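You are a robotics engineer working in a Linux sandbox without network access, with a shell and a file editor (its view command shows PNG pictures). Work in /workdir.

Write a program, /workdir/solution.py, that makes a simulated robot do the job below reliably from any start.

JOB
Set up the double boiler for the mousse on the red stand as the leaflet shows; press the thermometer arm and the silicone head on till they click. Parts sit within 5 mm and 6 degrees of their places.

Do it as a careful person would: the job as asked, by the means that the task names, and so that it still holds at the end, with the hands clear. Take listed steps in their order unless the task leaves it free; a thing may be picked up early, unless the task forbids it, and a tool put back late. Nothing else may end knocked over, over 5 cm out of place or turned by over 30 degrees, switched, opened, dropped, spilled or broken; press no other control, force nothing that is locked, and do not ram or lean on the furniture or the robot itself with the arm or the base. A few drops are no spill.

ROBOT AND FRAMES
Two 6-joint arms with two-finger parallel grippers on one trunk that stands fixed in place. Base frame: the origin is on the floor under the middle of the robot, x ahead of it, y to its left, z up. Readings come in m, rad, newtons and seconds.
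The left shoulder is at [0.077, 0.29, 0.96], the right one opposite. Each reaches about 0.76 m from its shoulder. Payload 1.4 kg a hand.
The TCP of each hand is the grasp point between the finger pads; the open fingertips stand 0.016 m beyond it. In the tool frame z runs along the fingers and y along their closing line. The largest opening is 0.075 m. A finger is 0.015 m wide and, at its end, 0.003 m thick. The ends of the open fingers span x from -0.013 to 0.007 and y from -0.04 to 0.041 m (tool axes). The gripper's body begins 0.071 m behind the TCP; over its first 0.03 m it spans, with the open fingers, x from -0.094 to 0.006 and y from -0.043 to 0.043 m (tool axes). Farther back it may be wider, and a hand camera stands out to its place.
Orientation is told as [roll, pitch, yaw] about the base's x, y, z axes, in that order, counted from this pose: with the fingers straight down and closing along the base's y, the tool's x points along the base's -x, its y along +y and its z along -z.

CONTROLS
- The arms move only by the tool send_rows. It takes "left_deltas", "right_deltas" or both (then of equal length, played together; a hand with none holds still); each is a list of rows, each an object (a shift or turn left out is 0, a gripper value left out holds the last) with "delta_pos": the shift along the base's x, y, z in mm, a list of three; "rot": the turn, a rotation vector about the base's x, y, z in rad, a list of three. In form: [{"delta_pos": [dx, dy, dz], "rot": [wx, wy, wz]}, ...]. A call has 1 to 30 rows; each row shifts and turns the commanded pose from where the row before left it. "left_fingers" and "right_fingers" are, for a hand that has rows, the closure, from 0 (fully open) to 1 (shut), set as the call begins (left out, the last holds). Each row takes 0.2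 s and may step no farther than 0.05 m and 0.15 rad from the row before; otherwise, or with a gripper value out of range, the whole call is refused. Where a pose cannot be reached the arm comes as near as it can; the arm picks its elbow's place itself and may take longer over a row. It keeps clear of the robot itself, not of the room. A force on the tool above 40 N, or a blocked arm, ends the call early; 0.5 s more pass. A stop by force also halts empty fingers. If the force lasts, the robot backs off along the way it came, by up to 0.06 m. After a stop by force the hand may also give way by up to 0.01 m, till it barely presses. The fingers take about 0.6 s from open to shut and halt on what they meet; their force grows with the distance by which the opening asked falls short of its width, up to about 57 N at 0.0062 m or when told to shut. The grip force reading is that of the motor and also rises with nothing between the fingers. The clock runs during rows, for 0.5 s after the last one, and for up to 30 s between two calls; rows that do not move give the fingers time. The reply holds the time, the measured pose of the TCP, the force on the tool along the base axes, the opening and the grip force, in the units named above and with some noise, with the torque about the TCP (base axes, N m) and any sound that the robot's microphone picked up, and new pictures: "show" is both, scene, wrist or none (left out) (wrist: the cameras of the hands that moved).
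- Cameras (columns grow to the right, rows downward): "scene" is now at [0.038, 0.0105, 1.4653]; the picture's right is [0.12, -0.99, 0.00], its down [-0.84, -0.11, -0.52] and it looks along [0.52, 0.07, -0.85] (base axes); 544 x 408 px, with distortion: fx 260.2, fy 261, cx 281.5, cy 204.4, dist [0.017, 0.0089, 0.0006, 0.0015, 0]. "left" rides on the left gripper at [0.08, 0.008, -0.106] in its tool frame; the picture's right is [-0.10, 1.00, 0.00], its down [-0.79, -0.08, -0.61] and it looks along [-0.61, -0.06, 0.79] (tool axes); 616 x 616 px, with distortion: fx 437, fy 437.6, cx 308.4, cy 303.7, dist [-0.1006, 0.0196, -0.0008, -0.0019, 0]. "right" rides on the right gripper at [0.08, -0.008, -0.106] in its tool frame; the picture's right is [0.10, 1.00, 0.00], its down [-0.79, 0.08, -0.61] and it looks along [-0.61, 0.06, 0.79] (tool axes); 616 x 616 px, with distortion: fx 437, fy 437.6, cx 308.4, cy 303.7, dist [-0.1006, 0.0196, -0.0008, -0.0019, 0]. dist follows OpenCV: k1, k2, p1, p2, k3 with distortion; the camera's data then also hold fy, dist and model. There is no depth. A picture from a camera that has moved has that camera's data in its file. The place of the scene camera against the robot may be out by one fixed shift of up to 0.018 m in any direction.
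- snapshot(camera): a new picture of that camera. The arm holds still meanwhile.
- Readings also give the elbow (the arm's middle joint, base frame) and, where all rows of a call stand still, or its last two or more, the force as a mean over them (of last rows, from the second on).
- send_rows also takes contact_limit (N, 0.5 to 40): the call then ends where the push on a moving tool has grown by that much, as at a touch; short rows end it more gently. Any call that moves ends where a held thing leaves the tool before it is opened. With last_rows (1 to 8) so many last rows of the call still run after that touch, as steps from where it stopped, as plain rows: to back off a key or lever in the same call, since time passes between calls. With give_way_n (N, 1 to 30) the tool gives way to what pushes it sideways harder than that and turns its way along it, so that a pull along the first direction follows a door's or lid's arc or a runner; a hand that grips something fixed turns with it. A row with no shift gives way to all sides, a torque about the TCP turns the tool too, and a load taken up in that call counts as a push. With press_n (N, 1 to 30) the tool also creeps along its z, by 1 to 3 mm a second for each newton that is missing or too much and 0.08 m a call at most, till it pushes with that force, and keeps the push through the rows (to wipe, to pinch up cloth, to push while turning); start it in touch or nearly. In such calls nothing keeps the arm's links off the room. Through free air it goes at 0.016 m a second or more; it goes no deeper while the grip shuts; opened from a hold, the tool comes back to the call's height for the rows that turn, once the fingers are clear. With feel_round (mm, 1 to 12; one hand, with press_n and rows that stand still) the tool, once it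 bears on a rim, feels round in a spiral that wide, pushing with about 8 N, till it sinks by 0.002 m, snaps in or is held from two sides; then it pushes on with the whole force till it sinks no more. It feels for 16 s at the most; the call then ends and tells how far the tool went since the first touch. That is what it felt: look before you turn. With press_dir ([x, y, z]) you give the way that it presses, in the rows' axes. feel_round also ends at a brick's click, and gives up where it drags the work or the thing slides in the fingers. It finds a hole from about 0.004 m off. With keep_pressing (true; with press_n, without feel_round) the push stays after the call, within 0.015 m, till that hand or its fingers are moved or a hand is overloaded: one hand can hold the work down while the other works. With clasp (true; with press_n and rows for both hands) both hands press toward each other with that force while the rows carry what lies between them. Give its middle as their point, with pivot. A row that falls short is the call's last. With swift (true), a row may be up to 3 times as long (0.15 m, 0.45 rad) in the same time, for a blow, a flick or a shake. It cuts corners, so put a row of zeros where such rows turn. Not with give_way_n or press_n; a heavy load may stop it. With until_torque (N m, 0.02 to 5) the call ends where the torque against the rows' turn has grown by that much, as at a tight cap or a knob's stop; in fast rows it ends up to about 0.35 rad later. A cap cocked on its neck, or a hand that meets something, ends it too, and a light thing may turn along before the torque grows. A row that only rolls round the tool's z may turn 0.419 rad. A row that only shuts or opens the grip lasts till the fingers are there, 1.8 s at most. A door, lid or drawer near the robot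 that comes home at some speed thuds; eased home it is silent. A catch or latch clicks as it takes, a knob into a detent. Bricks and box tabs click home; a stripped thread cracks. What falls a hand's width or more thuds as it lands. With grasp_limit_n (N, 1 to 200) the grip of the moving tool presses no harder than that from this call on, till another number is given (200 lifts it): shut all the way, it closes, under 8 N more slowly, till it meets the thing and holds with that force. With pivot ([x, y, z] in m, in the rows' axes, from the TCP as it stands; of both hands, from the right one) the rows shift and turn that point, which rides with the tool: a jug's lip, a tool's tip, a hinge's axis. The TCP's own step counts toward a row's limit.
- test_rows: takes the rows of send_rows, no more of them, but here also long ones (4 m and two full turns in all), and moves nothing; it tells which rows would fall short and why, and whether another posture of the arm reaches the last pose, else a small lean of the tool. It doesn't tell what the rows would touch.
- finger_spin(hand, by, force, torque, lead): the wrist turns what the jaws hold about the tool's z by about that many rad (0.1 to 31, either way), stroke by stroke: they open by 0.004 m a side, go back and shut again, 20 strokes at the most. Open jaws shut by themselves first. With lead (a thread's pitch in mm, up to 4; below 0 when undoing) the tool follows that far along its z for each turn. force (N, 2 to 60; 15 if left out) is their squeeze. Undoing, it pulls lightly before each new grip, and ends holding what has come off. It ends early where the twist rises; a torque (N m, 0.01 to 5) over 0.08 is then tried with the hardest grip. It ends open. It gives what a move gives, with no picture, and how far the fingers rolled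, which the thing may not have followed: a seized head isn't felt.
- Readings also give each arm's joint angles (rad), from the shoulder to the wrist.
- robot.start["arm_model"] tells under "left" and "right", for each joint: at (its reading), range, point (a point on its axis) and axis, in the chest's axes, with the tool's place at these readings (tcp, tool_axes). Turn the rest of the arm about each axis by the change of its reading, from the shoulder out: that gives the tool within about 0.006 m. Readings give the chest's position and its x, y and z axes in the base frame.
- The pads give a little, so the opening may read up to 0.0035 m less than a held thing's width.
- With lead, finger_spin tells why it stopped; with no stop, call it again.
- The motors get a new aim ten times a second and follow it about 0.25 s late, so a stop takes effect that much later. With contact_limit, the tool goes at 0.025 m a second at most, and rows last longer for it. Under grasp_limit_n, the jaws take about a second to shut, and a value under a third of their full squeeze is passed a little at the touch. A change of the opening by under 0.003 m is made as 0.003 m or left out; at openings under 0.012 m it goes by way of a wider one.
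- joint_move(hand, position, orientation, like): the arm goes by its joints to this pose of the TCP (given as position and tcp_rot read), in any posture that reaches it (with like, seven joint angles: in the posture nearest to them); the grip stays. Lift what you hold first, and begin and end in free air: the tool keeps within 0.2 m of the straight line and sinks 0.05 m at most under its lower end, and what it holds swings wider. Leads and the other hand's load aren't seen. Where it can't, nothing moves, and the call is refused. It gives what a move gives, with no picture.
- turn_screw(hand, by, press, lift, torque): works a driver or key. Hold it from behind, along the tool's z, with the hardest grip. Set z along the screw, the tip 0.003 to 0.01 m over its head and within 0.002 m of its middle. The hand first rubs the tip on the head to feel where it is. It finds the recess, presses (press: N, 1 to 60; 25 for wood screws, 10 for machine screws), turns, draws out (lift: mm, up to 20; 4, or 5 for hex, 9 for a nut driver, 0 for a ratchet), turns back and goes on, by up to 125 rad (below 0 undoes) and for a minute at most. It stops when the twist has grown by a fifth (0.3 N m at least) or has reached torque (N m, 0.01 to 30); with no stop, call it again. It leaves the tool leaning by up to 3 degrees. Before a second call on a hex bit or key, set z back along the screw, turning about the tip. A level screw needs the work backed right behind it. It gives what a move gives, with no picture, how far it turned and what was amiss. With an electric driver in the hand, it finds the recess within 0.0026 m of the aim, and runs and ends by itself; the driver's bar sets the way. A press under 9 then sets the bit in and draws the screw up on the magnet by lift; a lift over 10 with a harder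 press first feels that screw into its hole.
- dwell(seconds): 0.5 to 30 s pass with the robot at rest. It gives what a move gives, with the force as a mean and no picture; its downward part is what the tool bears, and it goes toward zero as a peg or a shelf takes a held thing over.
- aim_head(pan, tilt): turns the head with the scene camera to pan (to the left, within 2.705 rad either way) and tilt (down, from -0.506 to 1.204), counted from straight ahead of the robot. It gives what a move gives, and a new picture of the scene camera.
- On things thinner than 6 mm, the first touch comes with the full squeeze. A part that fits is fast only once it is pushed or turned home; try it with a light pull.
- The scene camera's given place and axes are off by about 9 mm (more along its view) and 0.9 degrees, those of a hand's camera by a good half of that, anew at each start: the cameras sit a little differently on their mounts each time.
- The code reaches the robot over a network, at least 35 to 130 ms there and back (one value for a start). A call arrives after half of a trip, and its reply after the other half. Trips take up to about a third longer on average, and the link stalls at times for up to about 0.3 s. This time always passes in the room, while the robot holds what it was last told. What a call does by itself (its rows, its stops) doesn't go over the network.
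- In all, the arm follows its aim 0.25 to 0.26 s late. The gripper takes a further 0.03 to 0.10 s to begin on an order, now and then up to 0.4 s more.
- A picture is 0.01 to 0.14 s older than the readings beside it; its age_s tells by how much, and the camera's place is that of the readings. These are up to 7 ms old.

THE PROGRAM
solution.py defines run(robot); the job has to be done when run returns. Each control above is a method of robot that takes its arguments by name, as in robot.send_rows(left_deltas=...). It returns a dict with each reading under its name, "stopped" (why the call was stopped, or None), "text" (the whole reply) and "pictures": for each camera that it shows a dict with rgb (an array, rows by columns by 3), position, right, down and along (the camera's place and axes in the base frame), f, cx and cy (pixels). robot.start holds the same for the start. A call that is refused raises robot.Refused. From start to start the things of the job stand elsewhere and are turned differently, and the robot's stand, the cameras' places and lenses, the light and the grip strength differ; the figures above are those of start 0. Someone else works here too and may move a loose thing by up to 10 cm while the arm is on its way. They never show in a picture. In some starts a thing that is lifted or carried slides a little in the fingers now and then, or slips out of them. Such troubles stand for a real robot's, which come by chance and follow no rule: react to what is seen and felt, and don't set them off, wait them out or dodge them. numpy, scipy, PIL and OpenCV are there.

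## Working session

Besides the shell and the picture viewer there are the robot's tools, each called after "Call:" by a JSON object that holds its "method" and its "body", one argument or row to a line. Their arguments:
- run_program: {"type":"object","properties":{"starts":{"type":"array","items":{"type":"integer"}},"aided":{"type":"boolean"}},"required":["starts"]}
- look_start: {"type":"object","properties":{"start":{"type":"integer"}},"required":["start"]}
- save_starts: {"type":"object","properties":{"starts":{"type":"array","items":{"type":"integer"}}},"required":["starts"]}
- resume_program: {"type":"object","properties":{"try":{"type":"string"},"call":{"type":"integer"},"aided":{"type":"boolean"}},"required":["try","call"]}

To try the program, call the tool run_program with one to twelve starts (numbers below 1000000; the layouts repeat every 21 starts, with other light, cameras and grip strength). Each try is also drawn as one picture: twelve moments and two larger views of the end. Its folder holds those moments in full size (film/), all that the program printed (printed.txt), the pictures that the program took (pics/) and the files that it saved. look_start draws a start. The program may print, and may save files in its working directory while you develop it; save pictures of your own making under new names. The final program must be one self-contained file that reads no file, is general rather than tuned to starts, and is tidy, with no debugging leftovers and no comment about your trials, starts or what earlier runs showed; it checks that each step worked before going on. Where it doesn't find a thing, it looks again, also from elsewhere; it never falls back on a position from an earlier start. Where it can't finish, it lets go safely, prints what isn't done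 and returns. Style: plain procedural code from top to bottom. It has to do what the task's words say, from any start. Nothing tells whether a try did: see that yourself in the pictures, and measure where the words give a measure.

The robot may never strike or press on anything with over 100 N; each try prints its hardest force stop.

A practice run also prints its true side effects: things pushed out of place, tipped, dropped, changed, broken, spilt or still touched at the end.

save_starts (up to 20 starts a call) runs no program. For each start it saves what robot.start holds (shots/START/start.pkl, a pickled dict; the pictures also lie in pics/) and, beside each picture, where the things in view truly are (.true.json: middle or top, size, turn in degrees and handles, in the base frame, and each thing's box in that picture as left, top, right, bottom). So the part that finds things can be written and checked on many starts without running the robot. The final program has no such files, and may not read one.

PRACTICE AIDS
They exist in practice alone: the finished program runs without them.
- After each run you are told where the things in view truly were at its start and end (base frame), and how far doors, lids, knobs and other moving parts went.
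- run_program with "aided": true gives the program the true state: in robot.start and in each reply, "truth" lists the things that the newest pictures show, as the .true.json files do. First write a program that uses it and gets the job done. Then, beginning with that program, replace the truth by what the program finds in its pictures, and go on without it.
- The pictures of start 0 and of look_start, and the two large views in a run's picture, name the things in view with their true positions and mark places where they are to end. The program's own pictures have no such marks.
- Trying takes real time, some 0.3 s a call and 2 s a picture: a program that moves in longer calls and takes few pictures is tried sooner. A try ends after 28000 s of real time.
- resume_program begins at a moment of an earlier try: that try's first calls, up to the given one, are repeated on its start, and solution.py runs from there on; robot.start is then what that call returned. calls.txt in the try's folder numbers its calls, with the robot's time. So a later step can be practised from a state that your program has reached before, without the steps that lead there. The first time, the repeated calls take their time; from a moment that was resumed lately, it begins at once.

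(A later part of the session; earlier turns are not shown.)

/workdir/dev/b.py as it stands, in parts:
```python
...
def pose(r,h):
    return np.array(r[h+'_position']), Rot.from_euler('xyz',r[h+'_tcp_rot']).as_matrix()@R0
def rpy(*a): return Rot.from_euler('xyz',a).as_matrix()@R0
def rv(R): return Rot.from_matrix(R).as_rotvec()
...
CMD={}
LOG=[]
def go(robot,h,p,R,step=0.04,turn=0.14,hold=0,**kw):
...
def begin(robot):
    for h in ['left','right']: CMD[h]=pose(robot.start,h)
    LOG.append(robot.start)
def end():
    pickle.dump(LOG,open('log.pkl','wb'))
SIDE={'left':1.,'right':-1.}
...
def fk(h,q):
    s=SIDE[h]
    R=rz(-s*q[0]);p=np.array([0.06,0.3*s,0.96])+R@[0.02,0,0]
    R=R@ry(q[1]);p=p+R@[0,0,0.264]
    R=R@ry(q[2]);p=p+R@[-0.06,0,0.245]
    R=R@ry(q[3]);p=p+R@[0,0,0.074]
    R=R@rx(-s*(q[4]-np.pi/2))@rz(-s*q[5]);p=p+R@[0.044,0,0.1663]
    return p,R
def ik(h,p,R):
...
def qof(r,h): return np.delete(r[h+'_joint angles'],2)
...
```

View /workdir/dev/v.jpg

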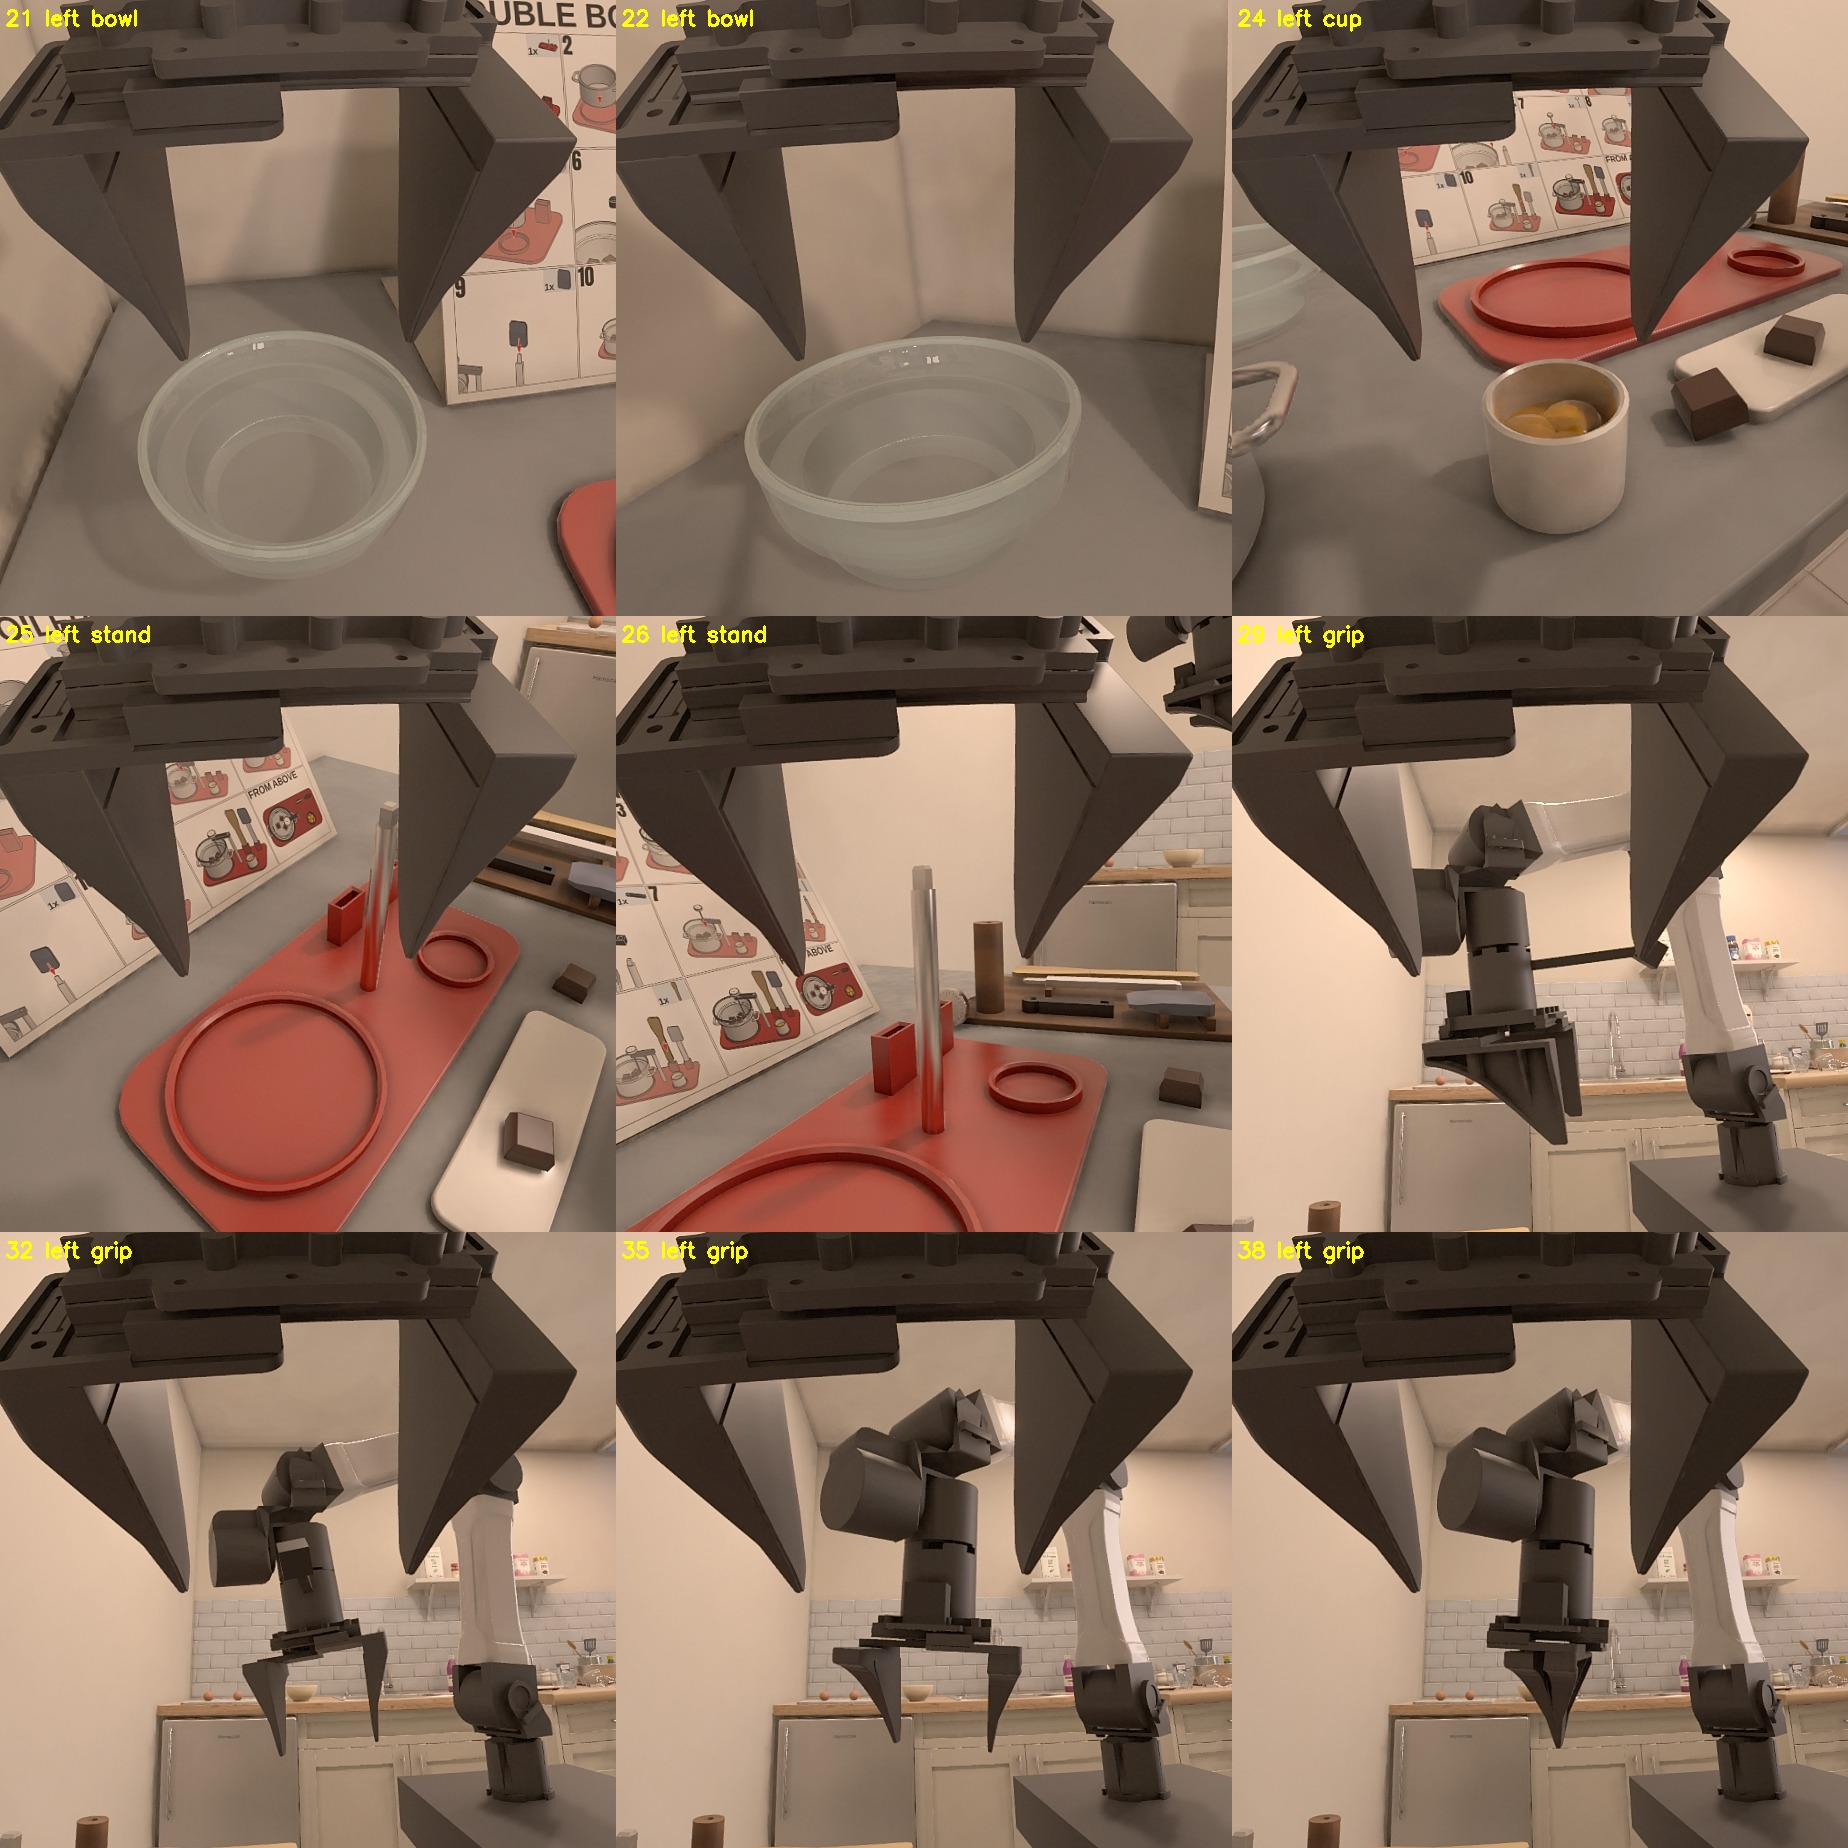

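```bash
cd /workdir; cat dev/b.py > solution.py; cat >> solution.py <<'E'
def goq(robot,Q,hold=0,**kw):
    args={}
    for h,qs in Q.items():
        rows=[]
        for q in qs:
            p,R=fk(h,q);p0,Ra=CMD[h]
            rows.append({'delta_pos':list((p-p0)*1000),'rot':list(rv(R@Ra.T))});CMD[h]=(p,R)
        args[h+'_deltas']=rows+[{'delta_pos':[0,0,0]}]*hold
    r=robot.send_rows(**args,**kw);r['qc']={h:ik(h,*CMD[h]) for h in SIDE};LOG.append(r);return r
def run(robot):
    begin(robot)
    go(robot,'left',[0.45,0.2,0.97],rpy(0,-0.4,0))
    go(robot,'right',[0.55,-0.15,0.98],rpy(0,-1.5,0))
    q={h:ik(h,*CMD[h]) for h in SIDE}
    for i in range(5): goq(robot,{h:[q[h]] for h in SIDE})['tag']='wait'
    for s in [1,-1,1]:
        for i in range(16):
            for h in SIDE: q[h]=q[h]+s*0.005*np.array([1,1,-1,1,1,1])
            goq(robot,{h:[q[h]] for h in SIDE})['tag']='step'
    for i in range(12):
        for h in SIDE: q[h]=q[h]+0.001*np.array([1,1,-1,1,1,1])
        goq(robot,{h:[q[h]] for h in SIDE})['tag']='fine'
    for i in range(5): goq(robot,{h:[q[h]] for h in SIDE},hold=8)['tag']='wait'
    rng=np.random.default_rng(0)
    for k in range(6):
        for h in SIDE: q[h]=q[h]+rng.normal(size=6)*0.01
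        goq(robot,{h:[q[h]+a*np.array([1,1,-1,1,1,1]) for a in [.03,.03,0,-.027,-.027,0,.024,.024,0,-.02,-.02,.017,.017,-.014,-.014,.011,.011,-.008,-.008,.005,0]] for h in SIDE})['tag']='dither'
    end()
E
cat > dev/t4.py <<'E'
from b import *
import sys,glob
import matplotlib; 
E
python3 -c "import matplotlib; print(matplotlib.__version__)"; pip list 2>/dev/null; which gcc
```

```text
Traceback (most recent call last):
  File "<string>", line 1, in <module>
    import matplotlib; print(matplotlib.__version__)
    ^^^^^^^^^^^^^^^^^
ModuleNotFoundError: No module named 'matplotlib'
which: no gcc in (/usr/local/sbin:/usr/local/bin:/usr/sbin:/usr/bin:/sbin:/bin)
```

Call:
{"method": "run_program", "body": {
  "starts": [0,6],
  "aided": true
}}

```text
start 0: the program ran to its end; ended at 95 s after 78 calls; force stops 0; side effects: none; picture: runs/007_start0/film.png
truly, at the start (base frame, m): pot stand middle [0.584, 0.036, 0.821], turned -89.0 degrees; small steel pot middle [0.444, 0.349, 0.776], turned 135.0 degrees; small glass bowl middle [0.71, 0.372, 0.773], turned -86.0 degrees; chocolate chunk middle [0.367, -0.037, 0.748], turned -179.0 degrees; chocolate chunk middle [0.378, 0.022, 0.752], turned 34.0 degrees; chocolate chunk middle [0.422, -0.107, 0.752], turned -161.0 degrees; yolk cup middle [0.424, 0.135, 0.761], turned -91.0 degrees; beech spatula middle [0.545, -0.397, 0.763], turned -94.0 degrees; spatula handle middle [0.553, -0.337, 0.764], turned -94.0 degrees; dial thermometer middle [0.603, -0.191, 0.758], turned -176.0 degrees; silicone head middle [0.492, -0.262, 0.765], turned -94.0 degrees; thermometer arm middle [0.413, -0.154, 0.747], turned -180.0 degrees; chocolate platter middle [0.423, 0.0, 0.744], turned -90.0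 degrees; utensil rest middle [0.56, -0.329, 0.793], turned -94.0 degrees
truly, at the end (base frame, m): pot stand middle [0.584, 0.036, 0.821], turned -89.0 degrees; small steel pot middle [0.444, 0.349, 0.776], turned 135.0 degrees; small glass bowl middle [0.71, 0.372, 0.773], turned -86.0 degrees; chocolate chunk middle [0.367, -0.037, 0.748], turned -179.0 degrees; chocolate chunk middle [0.378, 0.022, 0.752], turned 34.0 degrees; chocolate chunk middle [0.422, -0.107, 0.752], turned -161.0 degrees; yolk cup middle [0.424, 0.135, 0.761], turned -91.0 degrees; beech spatula middle [0.545, -0.397, 0.763], turned -94.0 degrees; spatula handle middle [0.553, -0.337, 0.764], turned -94.0 degrees; silicone head middle [0.492, -0.262, 0.765], turned -94.0 degrees; thermometer arm middle [0.413, -0.154, 0.747], turned -180.0 degrees; chocolate platter middle [0.423, 0.0, 0.744], turned -90.0 degrees; utensil rest middle [0.56, -0.329, 0.793], turned -94.0 degrees; double boiler leaflet middle [0.813, 0.02, 0.873], turned -96.0 degrees; door lever middle [0.239, 0.522, 1.021], turned to -0.0 degrees (shut 0.0, open 40.0)
truly, parts that move: door lever turns from 0 (shut) to 40 (open) degrees: -0 at the start, -0 to -0 on the way, -0 at the end
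left t 1.4 cmd [0.45 0.2  0.97] err [-14.1   0.2   0.3] [-0.6627  2.0548  1.1186] F [-4.8, 0.7, -2.0] q [0.269, 0.279, 0.0, 1.543, 0.963, 1.662, 0.274]
right t 4.1 cmd [ 0.55 -0.15  0.98] err [-4.8  2.1 -9.6] [0.0301 3.9534 0.2849] F [0.6, 1.3, 0.9] q [0.433, 0.291, 0.0, 2.231, -0.798, 1.995, 0.065]

start 6: the program ran to its end; ended at 95 s after 78 calls; force stops 0; side effects: none; picture: runs/007_start6/film.png
truly, at the start (base frame, m): pot stand middle [0.603, 0.102, 0.821], turned -92.0 degrees; small steel pot middle [0.44, 0.44, 0.776], turned 33.0 degrees; small glass bowl middle [0.694, 0.436, 0.773], turned -5.0 degrees; chocolate chunk middle [0.471, 0.248, 0.748], turned 3.0 degrees; chocolate chunk middle [0.388, -0.028, 0.748], turned -142.0 degrees; chocolate chunk middle [0.407, 0.142, 0.756], turned 172.0 degrees; yolk cup middle [0.405, 0.28, 0.761], turned -171.0 degrees; beech spatula middle [0.508, -0.284, 0.763], turned -90.0 degrees; spatula handle middle [0.512, -0.227, 0.764], turned -92.0 degrees; dial thermometer middle [0.531, -0.198, 0.808], turned 10.0 degrees; silicone head middle [0.446, -0.153, 0.765], turned -90.0 degrees; thermometer arm middle [0.741, -0.298, 0.747], turned -150.0 degrees; chocolate platter middle [0.431, 0.108, 0.744], turned -80.0 degrees; door lever middle [0.239, 0.622, 1.021], turned to -0.0 degrees (shut 0.0, open 40.0); utensil rest middle [0.518, -0.216, 0.793], turned -90.0 degrees
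truly, at the end (base frame, m): pot stand middle [0.603, 0.102, 0.821], turned -92.0 degrees; small steel pot middle [0.44, 0.44, 0.776], turned 33.0 degrees; small glass bowl middle [0.694, 0.436, 0.773], turned -5.0 degrees; chocolate chunk middle [0.471, 0.248, 0.748], turned 3.0 degrees; chocolate chunk middle [0.388, -0.028, 0.748], turned -142.0 degrees; chocolate chunk middle [0.407, 0.142, 0.756], turned 172.0 degrees; yolk cup middle [0.405, 0.28, 0.761], turned -171.0 degrees; beech spatula middle [0.508, -0.284, 0.763], turned -90.0 degrees; spatula handle middle [0.512, -0.227, 0.764], turned -92.0 degrees; dial thermometer middle [0.531, -0.198, 0.808], turned 10.0 degrees; silicone head middle [0.446, -0.153, 0.765], turned -90.0 degrees; thermometer arm middle [0.741, -0.298, 0.747], turned -150.0 degrees; utensil rest middle [0.518, -0.216, 0.793], turned -90.0 degrees; chocolate platter middle [0.431, 0.108, 0.744], turned -80.0 degrees; double boiler leaflet middle [0.814, 0.062, 0.873], turned -93.0 degrees
truly, parts that move: door lever turns from 0 (shut) to 40 (open) degrees: -0 at the start, -0 to -0 on the way, -0 at the end
left t 1.6 cmd [0.45 0.2  0.97] err [-15.    7.1  -2.3] [ 0.0137  3.0367 -0.5155] F [-5.0, 1.5, -2.9] q [0.253, 0.288, 0.0, 1.539, 0.977, 1.653, 0.23]
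right t 4.3 cmd [ 0.55 -0.15  0.98] err [-11.   -2.1 -21.1] [-0.8757  5.5718  1.174 ] F [-2.5, -1.4, 0.0] q [0.424, 0.286, 0.0, 2.264, -0.796, 1.97, 0.058]
```

```bash
cd /workdir/dev; cat > t4.py <<'E'
from b import *
import sys,glob
np.set_printoptions(precision=1)
def jac(h,q):
    p,R=fk(h,q);J=np.zeros((6,6))
    for i in range(6):
        p2,R2=fk(h,q+1e-5*np.eye(6)[i]);J[:,i]=np.r_[p2-p,rv(R2@R.T)]/1e-5
    return J
for n,f in enumerate(sorted(glob.glob('../runs/*/log.pkl'))[-2:]):
  L=[r for r in pickle.load(open(f,'rb')) if 'qc' in r]
  for h in SIDE:
    E=[];T=[];q0=L[0]['qc'][h]
    for r in L:
        q=ik(h,*pose(r,h));e=r['qc'][h]-q;t=jac(h,q).T@np.r_[r[h+'_contact_force'],r[h+'_wrist_torque']]
        E.append(e);T.append(t)
        if n==0 and h=='right': print(r['tag'][0],' '.join('%4d'%x for x in (qof(r,h)-q0)*1000),'|',' '.join('%5.1f'%x for x in (r['qc'][h]-qof(r,h))*1000),'|',' '.join('%4.1f'%x for x in t))
    E=np.array(E);T=np.array(T)
    print(f,h,'K',np.array([np.polyfit(E[:,i],T[:,i],1)[0] for i in range(6)]),'emax',E.max(0)*1000,E.min(0)*1000)
E
python3 t4.py
```

```text
../runs/007_start0/log.pkl left K [-37.1  25.7 -89.8  66.9   5.3 -10.2] emax [10.4 26.8 23.4 17.3 17.9 16.1] [-10.4 -31.9 -30.5 -20.8 -16.5 -15.9]
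w    3  -14  -12   17   -6   11 |  -3.2  14.9  12.6 -17.8   6.5 -11.6 |  0.3 -0.8 -0.8 -0.4 -0.1  0.1
w    3  -14  -12   17   -6   11 |  -3.2  14.9  12.6 -17.8   6.5 -11.6 |  0.2 -1.2 -0.9 -0.5 -0.0  0.0
w    3  -14  -12   17   -6   11 |  -3.2  14.9  12.6 -17.8   6.5 -11.6 |  0.3 -1.2 -1.2 -0.6 -0.1  0.0
w    3  -14  -11   17   -6   11 |  -3.2  14.9  11.6 -17.8   6.5 -11.6 | -0.3 -1.3 -1.1 -0.6  0.1 -0.0
w    3  -14  -11   15   -6   11 |  -3.2  14.9  11.6 -15.8   6.5 -11.6 |  0.1 -0.8 -0.6 -0.3 -0.0 -0.0
s    5  -14  -11   15   -4   12 |  -0.2  19.9   6.6 -10.8   9.5  -7.6 |  0.1 -0.8 -0.6 -0.3 -0.1  0.0
s    8  -10  -11   15    0   12 |   1.8  20.9   1.6  -5.8   9.5  -2.6 | -0.0 -0.9 -0.6 -0.3  0.0 -0.0
s    8    0  -11   14    5   12 |   6.8  15.9  -3.4   0.2   9.5   2.4 | -0.5 -0.8 -0.3 -0.2  0.2 -0.1
s   12    0  -12   15    5   14 |   7.8  20.9  -7.4   4.2  14.5   5.4 | -0.8 -0.6  0.2 -0.1  0.3 -0.1
s   19    6  -12   15    9   14 |   5.8  18.9 -12.4   9.2  15.5  10.4 |  0.2  0.0  0.9  0.2  0.1 -0.1
s   24   10  -12   17   18   19 |   5.8  19.9 -17.4  12.2  11.5  10.4 | -1.1 -0.5  0.8  0.1  0.5 -0.2
s   29   18  -14   15   23   21 |   5.8  16.9 -20.4  19.2  11.5  13.4 | -0.3 -0.3  1.0  0.2  0.3 -0.1
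s   34   24  -26   24   32   26 |   5.8  15.9 -13.4  15.2   7.5  13.4 | -0.2 -0.1  1.2  0.3  0.3 -0.1
s   38   27  -26   26   33   32 |   6.8  17.9 -18.4  18.2  11.5  12.4 | -0.6 -0.4  0.6  0.1  0.3 -0.1
s   43   36  -30   26   37   35 |   6.8  13.9 -19.4  23.2  12.5  14.4 | -1.0 -0.3  0.9  0.2  0.5 -0.2
s   48   39  -37   36   44   42 |   6.8  15.9 -17.4  18.2  10.5  12.4 | -0.6 -0.8  0.5 -0.0  0.4 -0.1
s   55   41  -42   42   53   49 |   4.8  18.9 -17.4  17.2   6.5  10.4 | -0.9 -0.5  0.9  0.2  0.5 -0.1
s   62   50  -46   43   59   53 |   2.8  14.9 -18.4  21.2   5.5  11.4 | -0.2 -0.3  1.0  0.2  0.3 -0.1
s   64   55  -53   50   59   58 |   5.8  14.9 -16.4  19.2  10.5  11.4 | -1.4 -0.5  0.7  0.1  0.6 -0.2
s   67   55  -56   56   65   65 |   7.8  19.9 -18.4  18.2   9.5   9.4 | -0.7 -0.6  0.8  0.1  0.4 -0.2
s   71   62  -56   57   66   66 |   8.8  17.9 -23.4  22.2  13.5  13.4 | -0.8  0.1  1.1  0.3  0.4 -0.1
s   71   62  -58   57   66   66 |   3.8  12.9 -16.4  17.2   8.5   8.4 | -0.6 -0.4  0.7  0.1  0.4 -0.1
s   69   60  -58   59   65   66 |   0.8   9.9 -11.4  10.2   4.5   3.4 | -0.2 -0.0  0.6  0.2  0.2 -0.1
s   66   60  -58   61   65   65 |  -1.2   4.9  -6.4   3.2  -0.5  -0.6 | -0.2 -0.5  0.0 -0.1  0.2 -0.1
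s   66   60  -58   61   65   65 |  -6.2  -0.1  -1.4  -1.8  -5.5  -5.6 |  0.3  0.2  0.1  0.1 -0.1  0.0
s   62   60  -56   59   63   63 |  -7.2  -5.1   1.6  -4.8  -8.5  -8.6 |  0.4  0.3 -0.0  0.1 -0.1  0.0
s   55   59  -56   59   59   60 |  -5.2  -9.1   6.6  -9.8  -9.5 -10.6 |  0.3 -0.1 -0.6 -0.2 -0.2  0.1
s   50   59  -56   61   54   60 |  -5.2 -14.1  11.6 -16.8  -9.5 -15.6 |  0.7  0.1 -0.6 -0.2 -0.4  0.1
s   43   59  -53   59   44   51 |  -3.2 -19.1  13.6 -19.8  -4.5 -11.6 |  0.4  0.4 -0.7 -0.1 -0.3  0.1
s   39   55  -49   59   39   51 |  -4.2 -20.1  14.6 -24.8  -4.5 -16.6 |  0.3  0.9 -0.2  0.1 -0.3  0.1
s   36   52  -44   57   37   42 |  -6.2 -22.1  14.6 -27.8  -7.5 -12.6 |  0.2  0.8 -0.5  0.0 -0.3  0.1
s   33   48  -40   50   37   39 |  -8.2 -23.1  15.6 -25.8 -12.5 -14.6 |  0.5  0.7 -0.6 -0.0 -0.4  0.1
s   27   41  -35   47   28   32 |  -7.2 -21.1  15.6 -27.8  -8.5 -12.6 |  0.8  0.3 -0.9 -0.2 -0.4  0.1
s   24   38  -28   38   25   26 |  -9.2 -23.1  13.6 -23.8 -10.5 -11.6 |  0.4  0.8 -0.4  0.1 -0.3  0.1
s   19   32  -26   35   23   25 |  -9.2 -22.1  16.6 -25.8 -13.5 -15.6 |  1.0  0.5 -0.5 -0.0 -0.5  0.1
s   12   25  -21   35   12   16 |  -7.2 -20.1  16.6 -30.8  -7.5 -11.6 |  0.5  0.8 -0.5  0.0 -0.4  0.1
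s    8   24  -14   24    9   14 |  -8.2 -24.1  14.6 -24.8  -9.5 -14.6 |  0.2  1.0 -0.5  0.1 -0.3  0.1
s    8   24  -14   19    9   14 |  -3.2 -19.1   9.6 -14.8  -4.5  -9.6 |  0.6  0.9 -0.1  0.2 -0.4  0.1
s   12   24  -14   19   11   14 |  -2.2 -14.1   4.6  -9.8  -1.5  -4.6 |  0.4  0.6  0.1  0.2 -0.2  0.1
s   15   25  -14   19   12   14 |  -0.2 -10.1  -0.4  -4.8   2.5   0.4 | -0.3  0.1 -0.4 -0.1 -0.0  0.0
s   15   25  -14   19   11   16 |   4.8  -5.1  -5.4   0.2   8.5   3.4 | -0.6  0.6  0.4  0.3  0.1 -0.1
s   17   25  -14   19   12   16 |   7.8  -0.1 -10.4   5.2  12.5   8.4 | -0.5 -0.2 -0.0 -0.0  0.2 -0.1
s   27   25  -16   19   21   18 |   2.8   4.9 -13.4  10.2   8.5  11.4 | -0.5  0.0  0.6  0.2  0.3 -0.1
s   29   25  -18   19   26   18 |   5.8   9.9 -16.4  15.2   8.5  16.4 | -0.5 -0.5  0.5  0.0  0.3 -0.2
s   31   25  -23   28   26   28 |   8.8  14.9 -16.4  11.2  13.5  11.4 | -0.5 -0.1  0.9  0.2  0.3 -0.1
s   36   27  -26   28   28   30 |   8.8  17.9 -18.4  16.2  16.5  14.4 | -0.7 -0.3  1.0  0.2  0.4 -0.1
s   43   31  -35   36   37   37 |   6.8  18.9 -14.4  13.2  12.5  12.4 | -0.6 -0.6  0.6  0.0  0.4 -0.1
s   50   38  -37   38   44   40 |   4.8  16.9 -17.4  16.2  10.5  14.4 | -1.4 -0.4  0.9  0.2  0.6 -0.2
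s   57   45  -42   43   53   47 |   2.8  14.9 -17.4  16.2   6.5  12.4 | -1.0 -0.6  0.6  0.0  0.5 -0.2
s   59   45  -42   50   54   53 |   5.8  19.9 -22.4  14.2  10.5  11.4 | -0.9  0.2  1.3  0.4  0.5 -0.2
s   64   48  -46   52   54   54 |   5.8  21.9 -23.4  17.2  15.5  15.4 | -0.5 -0.9  0.5 -0.0  0.4 -0.1
s   67   53  -54   57   61   61 |   7.8  21.9 -20.4  17.2  13.5  13.4 | -0.4 -0.2  1.2  0.3  0.4 -0.1
s   73   62  -60   59   66   65 |   6.8  17.9 -19.4  20.2  13.5  14.4 | -0.7 -0.3  0.8  0.2  0.4 -0.1
f   74   62  -61   66   70   72 |   6.8  18.9 -19.4  14.2  10.5   8.4 | -0.6 -0.6  0.3 -0.0  0.3 -0.1
f   74   62  -63   66   70   72 |   7.8  19.9 -18.4  15.2  11.5   9.4 | -0.7 -0.1  0.9  0.2  0.4 -0.1
f   76   64  -63   66   72   72 |   6.8  18.9 -19.4  16.2  10.5  10.4 | -0.7 -0.3  0.9  0.2  0.4 -0.2
f   76   64  -63   66   73   72 |   7.8  19.9 -20.4  17.2  10.5  11.4 | -0.4  0.1  1.2  0.4  0.4 -0.2
f   78   66  -63   66   73   73 |   6.8  18.9 -21.4  18.2  11.5  11.4 | -1.0 -0.2  1.1  0.3  0.5 -0.2
f   78   66  -63   66   73   73 |   7.8  19.9 -22.4  19.2  12.5  12.4 | -0.7 -0.3  1.0  0.2  0.5 -0.1
f   78   71  -67   66   75   73 |   8.8  15.9 -19.4  20.2  11.5  13.4 | -0.5 -0.3  0.9  0.2  0.4 -0.1
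f   81   71  -67   66   77   73 |   6.8  16.9 -20.4  21.2  10.5  14.4 | -1.0 -0.5  0.5  0.0  0.5 -0.1
f   81   72  -67   66   79   73 |   7.8  16.9 -21.4  22.2   9.5  15.4 | -0.7 -0.2  1.1  0.3  0.4 -0.2
f   83   72  -72   76   82   82 |   6.8  17.9 -17.4  13.2   7.5   7.4 | -0.6 -0.3  0.7  0.1  0.4 -0.1
f   85   72  -77   80   84   82 |   5.8  18.9 -13.4  10.2   6.5   8.4 | -0.8 -0.8  0.5 -0.0  0.5 -0.1
f   85   72  -77   80   84   82 |   6.8  19.9 -14.4  11.2   7.5   9.4 | -0.4 -0.7  0.6  0.0  0.4 -0.1
w   85   74  -79   80   84   82 |   6.8  17.9 -12.4  11.2   7.5   9.4 | -0.4 -0.4  0.6  0.1  0.3 -0.1
w   85   74  -79   80   84   82 |   6.8  17.9 -12.4  11.2   7.5   9.4 | -0.6 -0.6  0.5  0.0  0.4 -0.1
w   85   74  -79   82   84   84 |   6.8  17.9 -12.4   9.2   7.5   7.4 | -0.6 -0.2  0.7  0.2  0.3 -0.2
w   87   74  -81   82   84   84 |   4.8  17.9 -10.4   9.2   7.5   7.4 | -0.1  0.2  1.1  0.3  0.2 -0.1
w   87   76  -81   82   84   84 |   4.8  15.9 -10.4   9.2   7.5   7.4 | -0.3 -0.4  0.5  0.0  0.3 -0.1
d  102  106  -96   82   84   89 |   2.9  -4.6  -2.5  -3.5   1.2   2.8 |  0.2 -0.3 -0.4 -0.1 -0.1 -0.0
d  108  114 -100   97   73   94 |   1.0  -2.2   0.2  -4.8   5.6   1.3 | -0.4  0.1  0.2  0.1  0.1 -0.0
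d   94  114  -98   99   77   98 |   4.9  -4.3  -3.4  -1.4   3.7   0.9 |  0.0  0.4  0.3  0.2 -0.0 -0.0
d  109  120  -96  101   89  119 |   3.3  -2.5  -2.7  -6.5   6.3  -0.5 | -0.1 -0.1  0.1  0.0  0.0 -0.0
d   97  125  -94  104   80  110 |   2.4  -3.5  -0.4  -2.6   3.5   1.9 | -0.3  0.1  0.5  0.1  0.1 -0.0
d  111  139  -81   76   80  119 |   4.3  -4.3  -7.1   3.4   4.0  -0.3 | -0.2  0.2  0.3  0.1  0.1 -0.0
../runs/007_start0/log.pkl right K [-78.7 -27.5 -44.8   7.2  31.9  -8.8] emax [10.4 22.9 17.1 25.8 17.1 16.6] [ -8.4 -23.9 -23.9 -29.7 -11.4 -16.2]
../runs/007_start6/log.pkl left K [-32.5  28.9 -89.   49.    7.5 -10.7] emax [14.9 25.  20.8 20.4 19.3 16.4] [-13.5 -28.2 -30.  -23.3 -15.  -13.9]
../runs/007_start6/log.pkl right K [-81.7 -28.6 -36.2   2.9  31.4  -9. ] emax [10.9 19.8 19.1 27.2 14.4 17.2] [ -8.2 -25.6 -23.9 -30.1 -15.8 -16.5]
```

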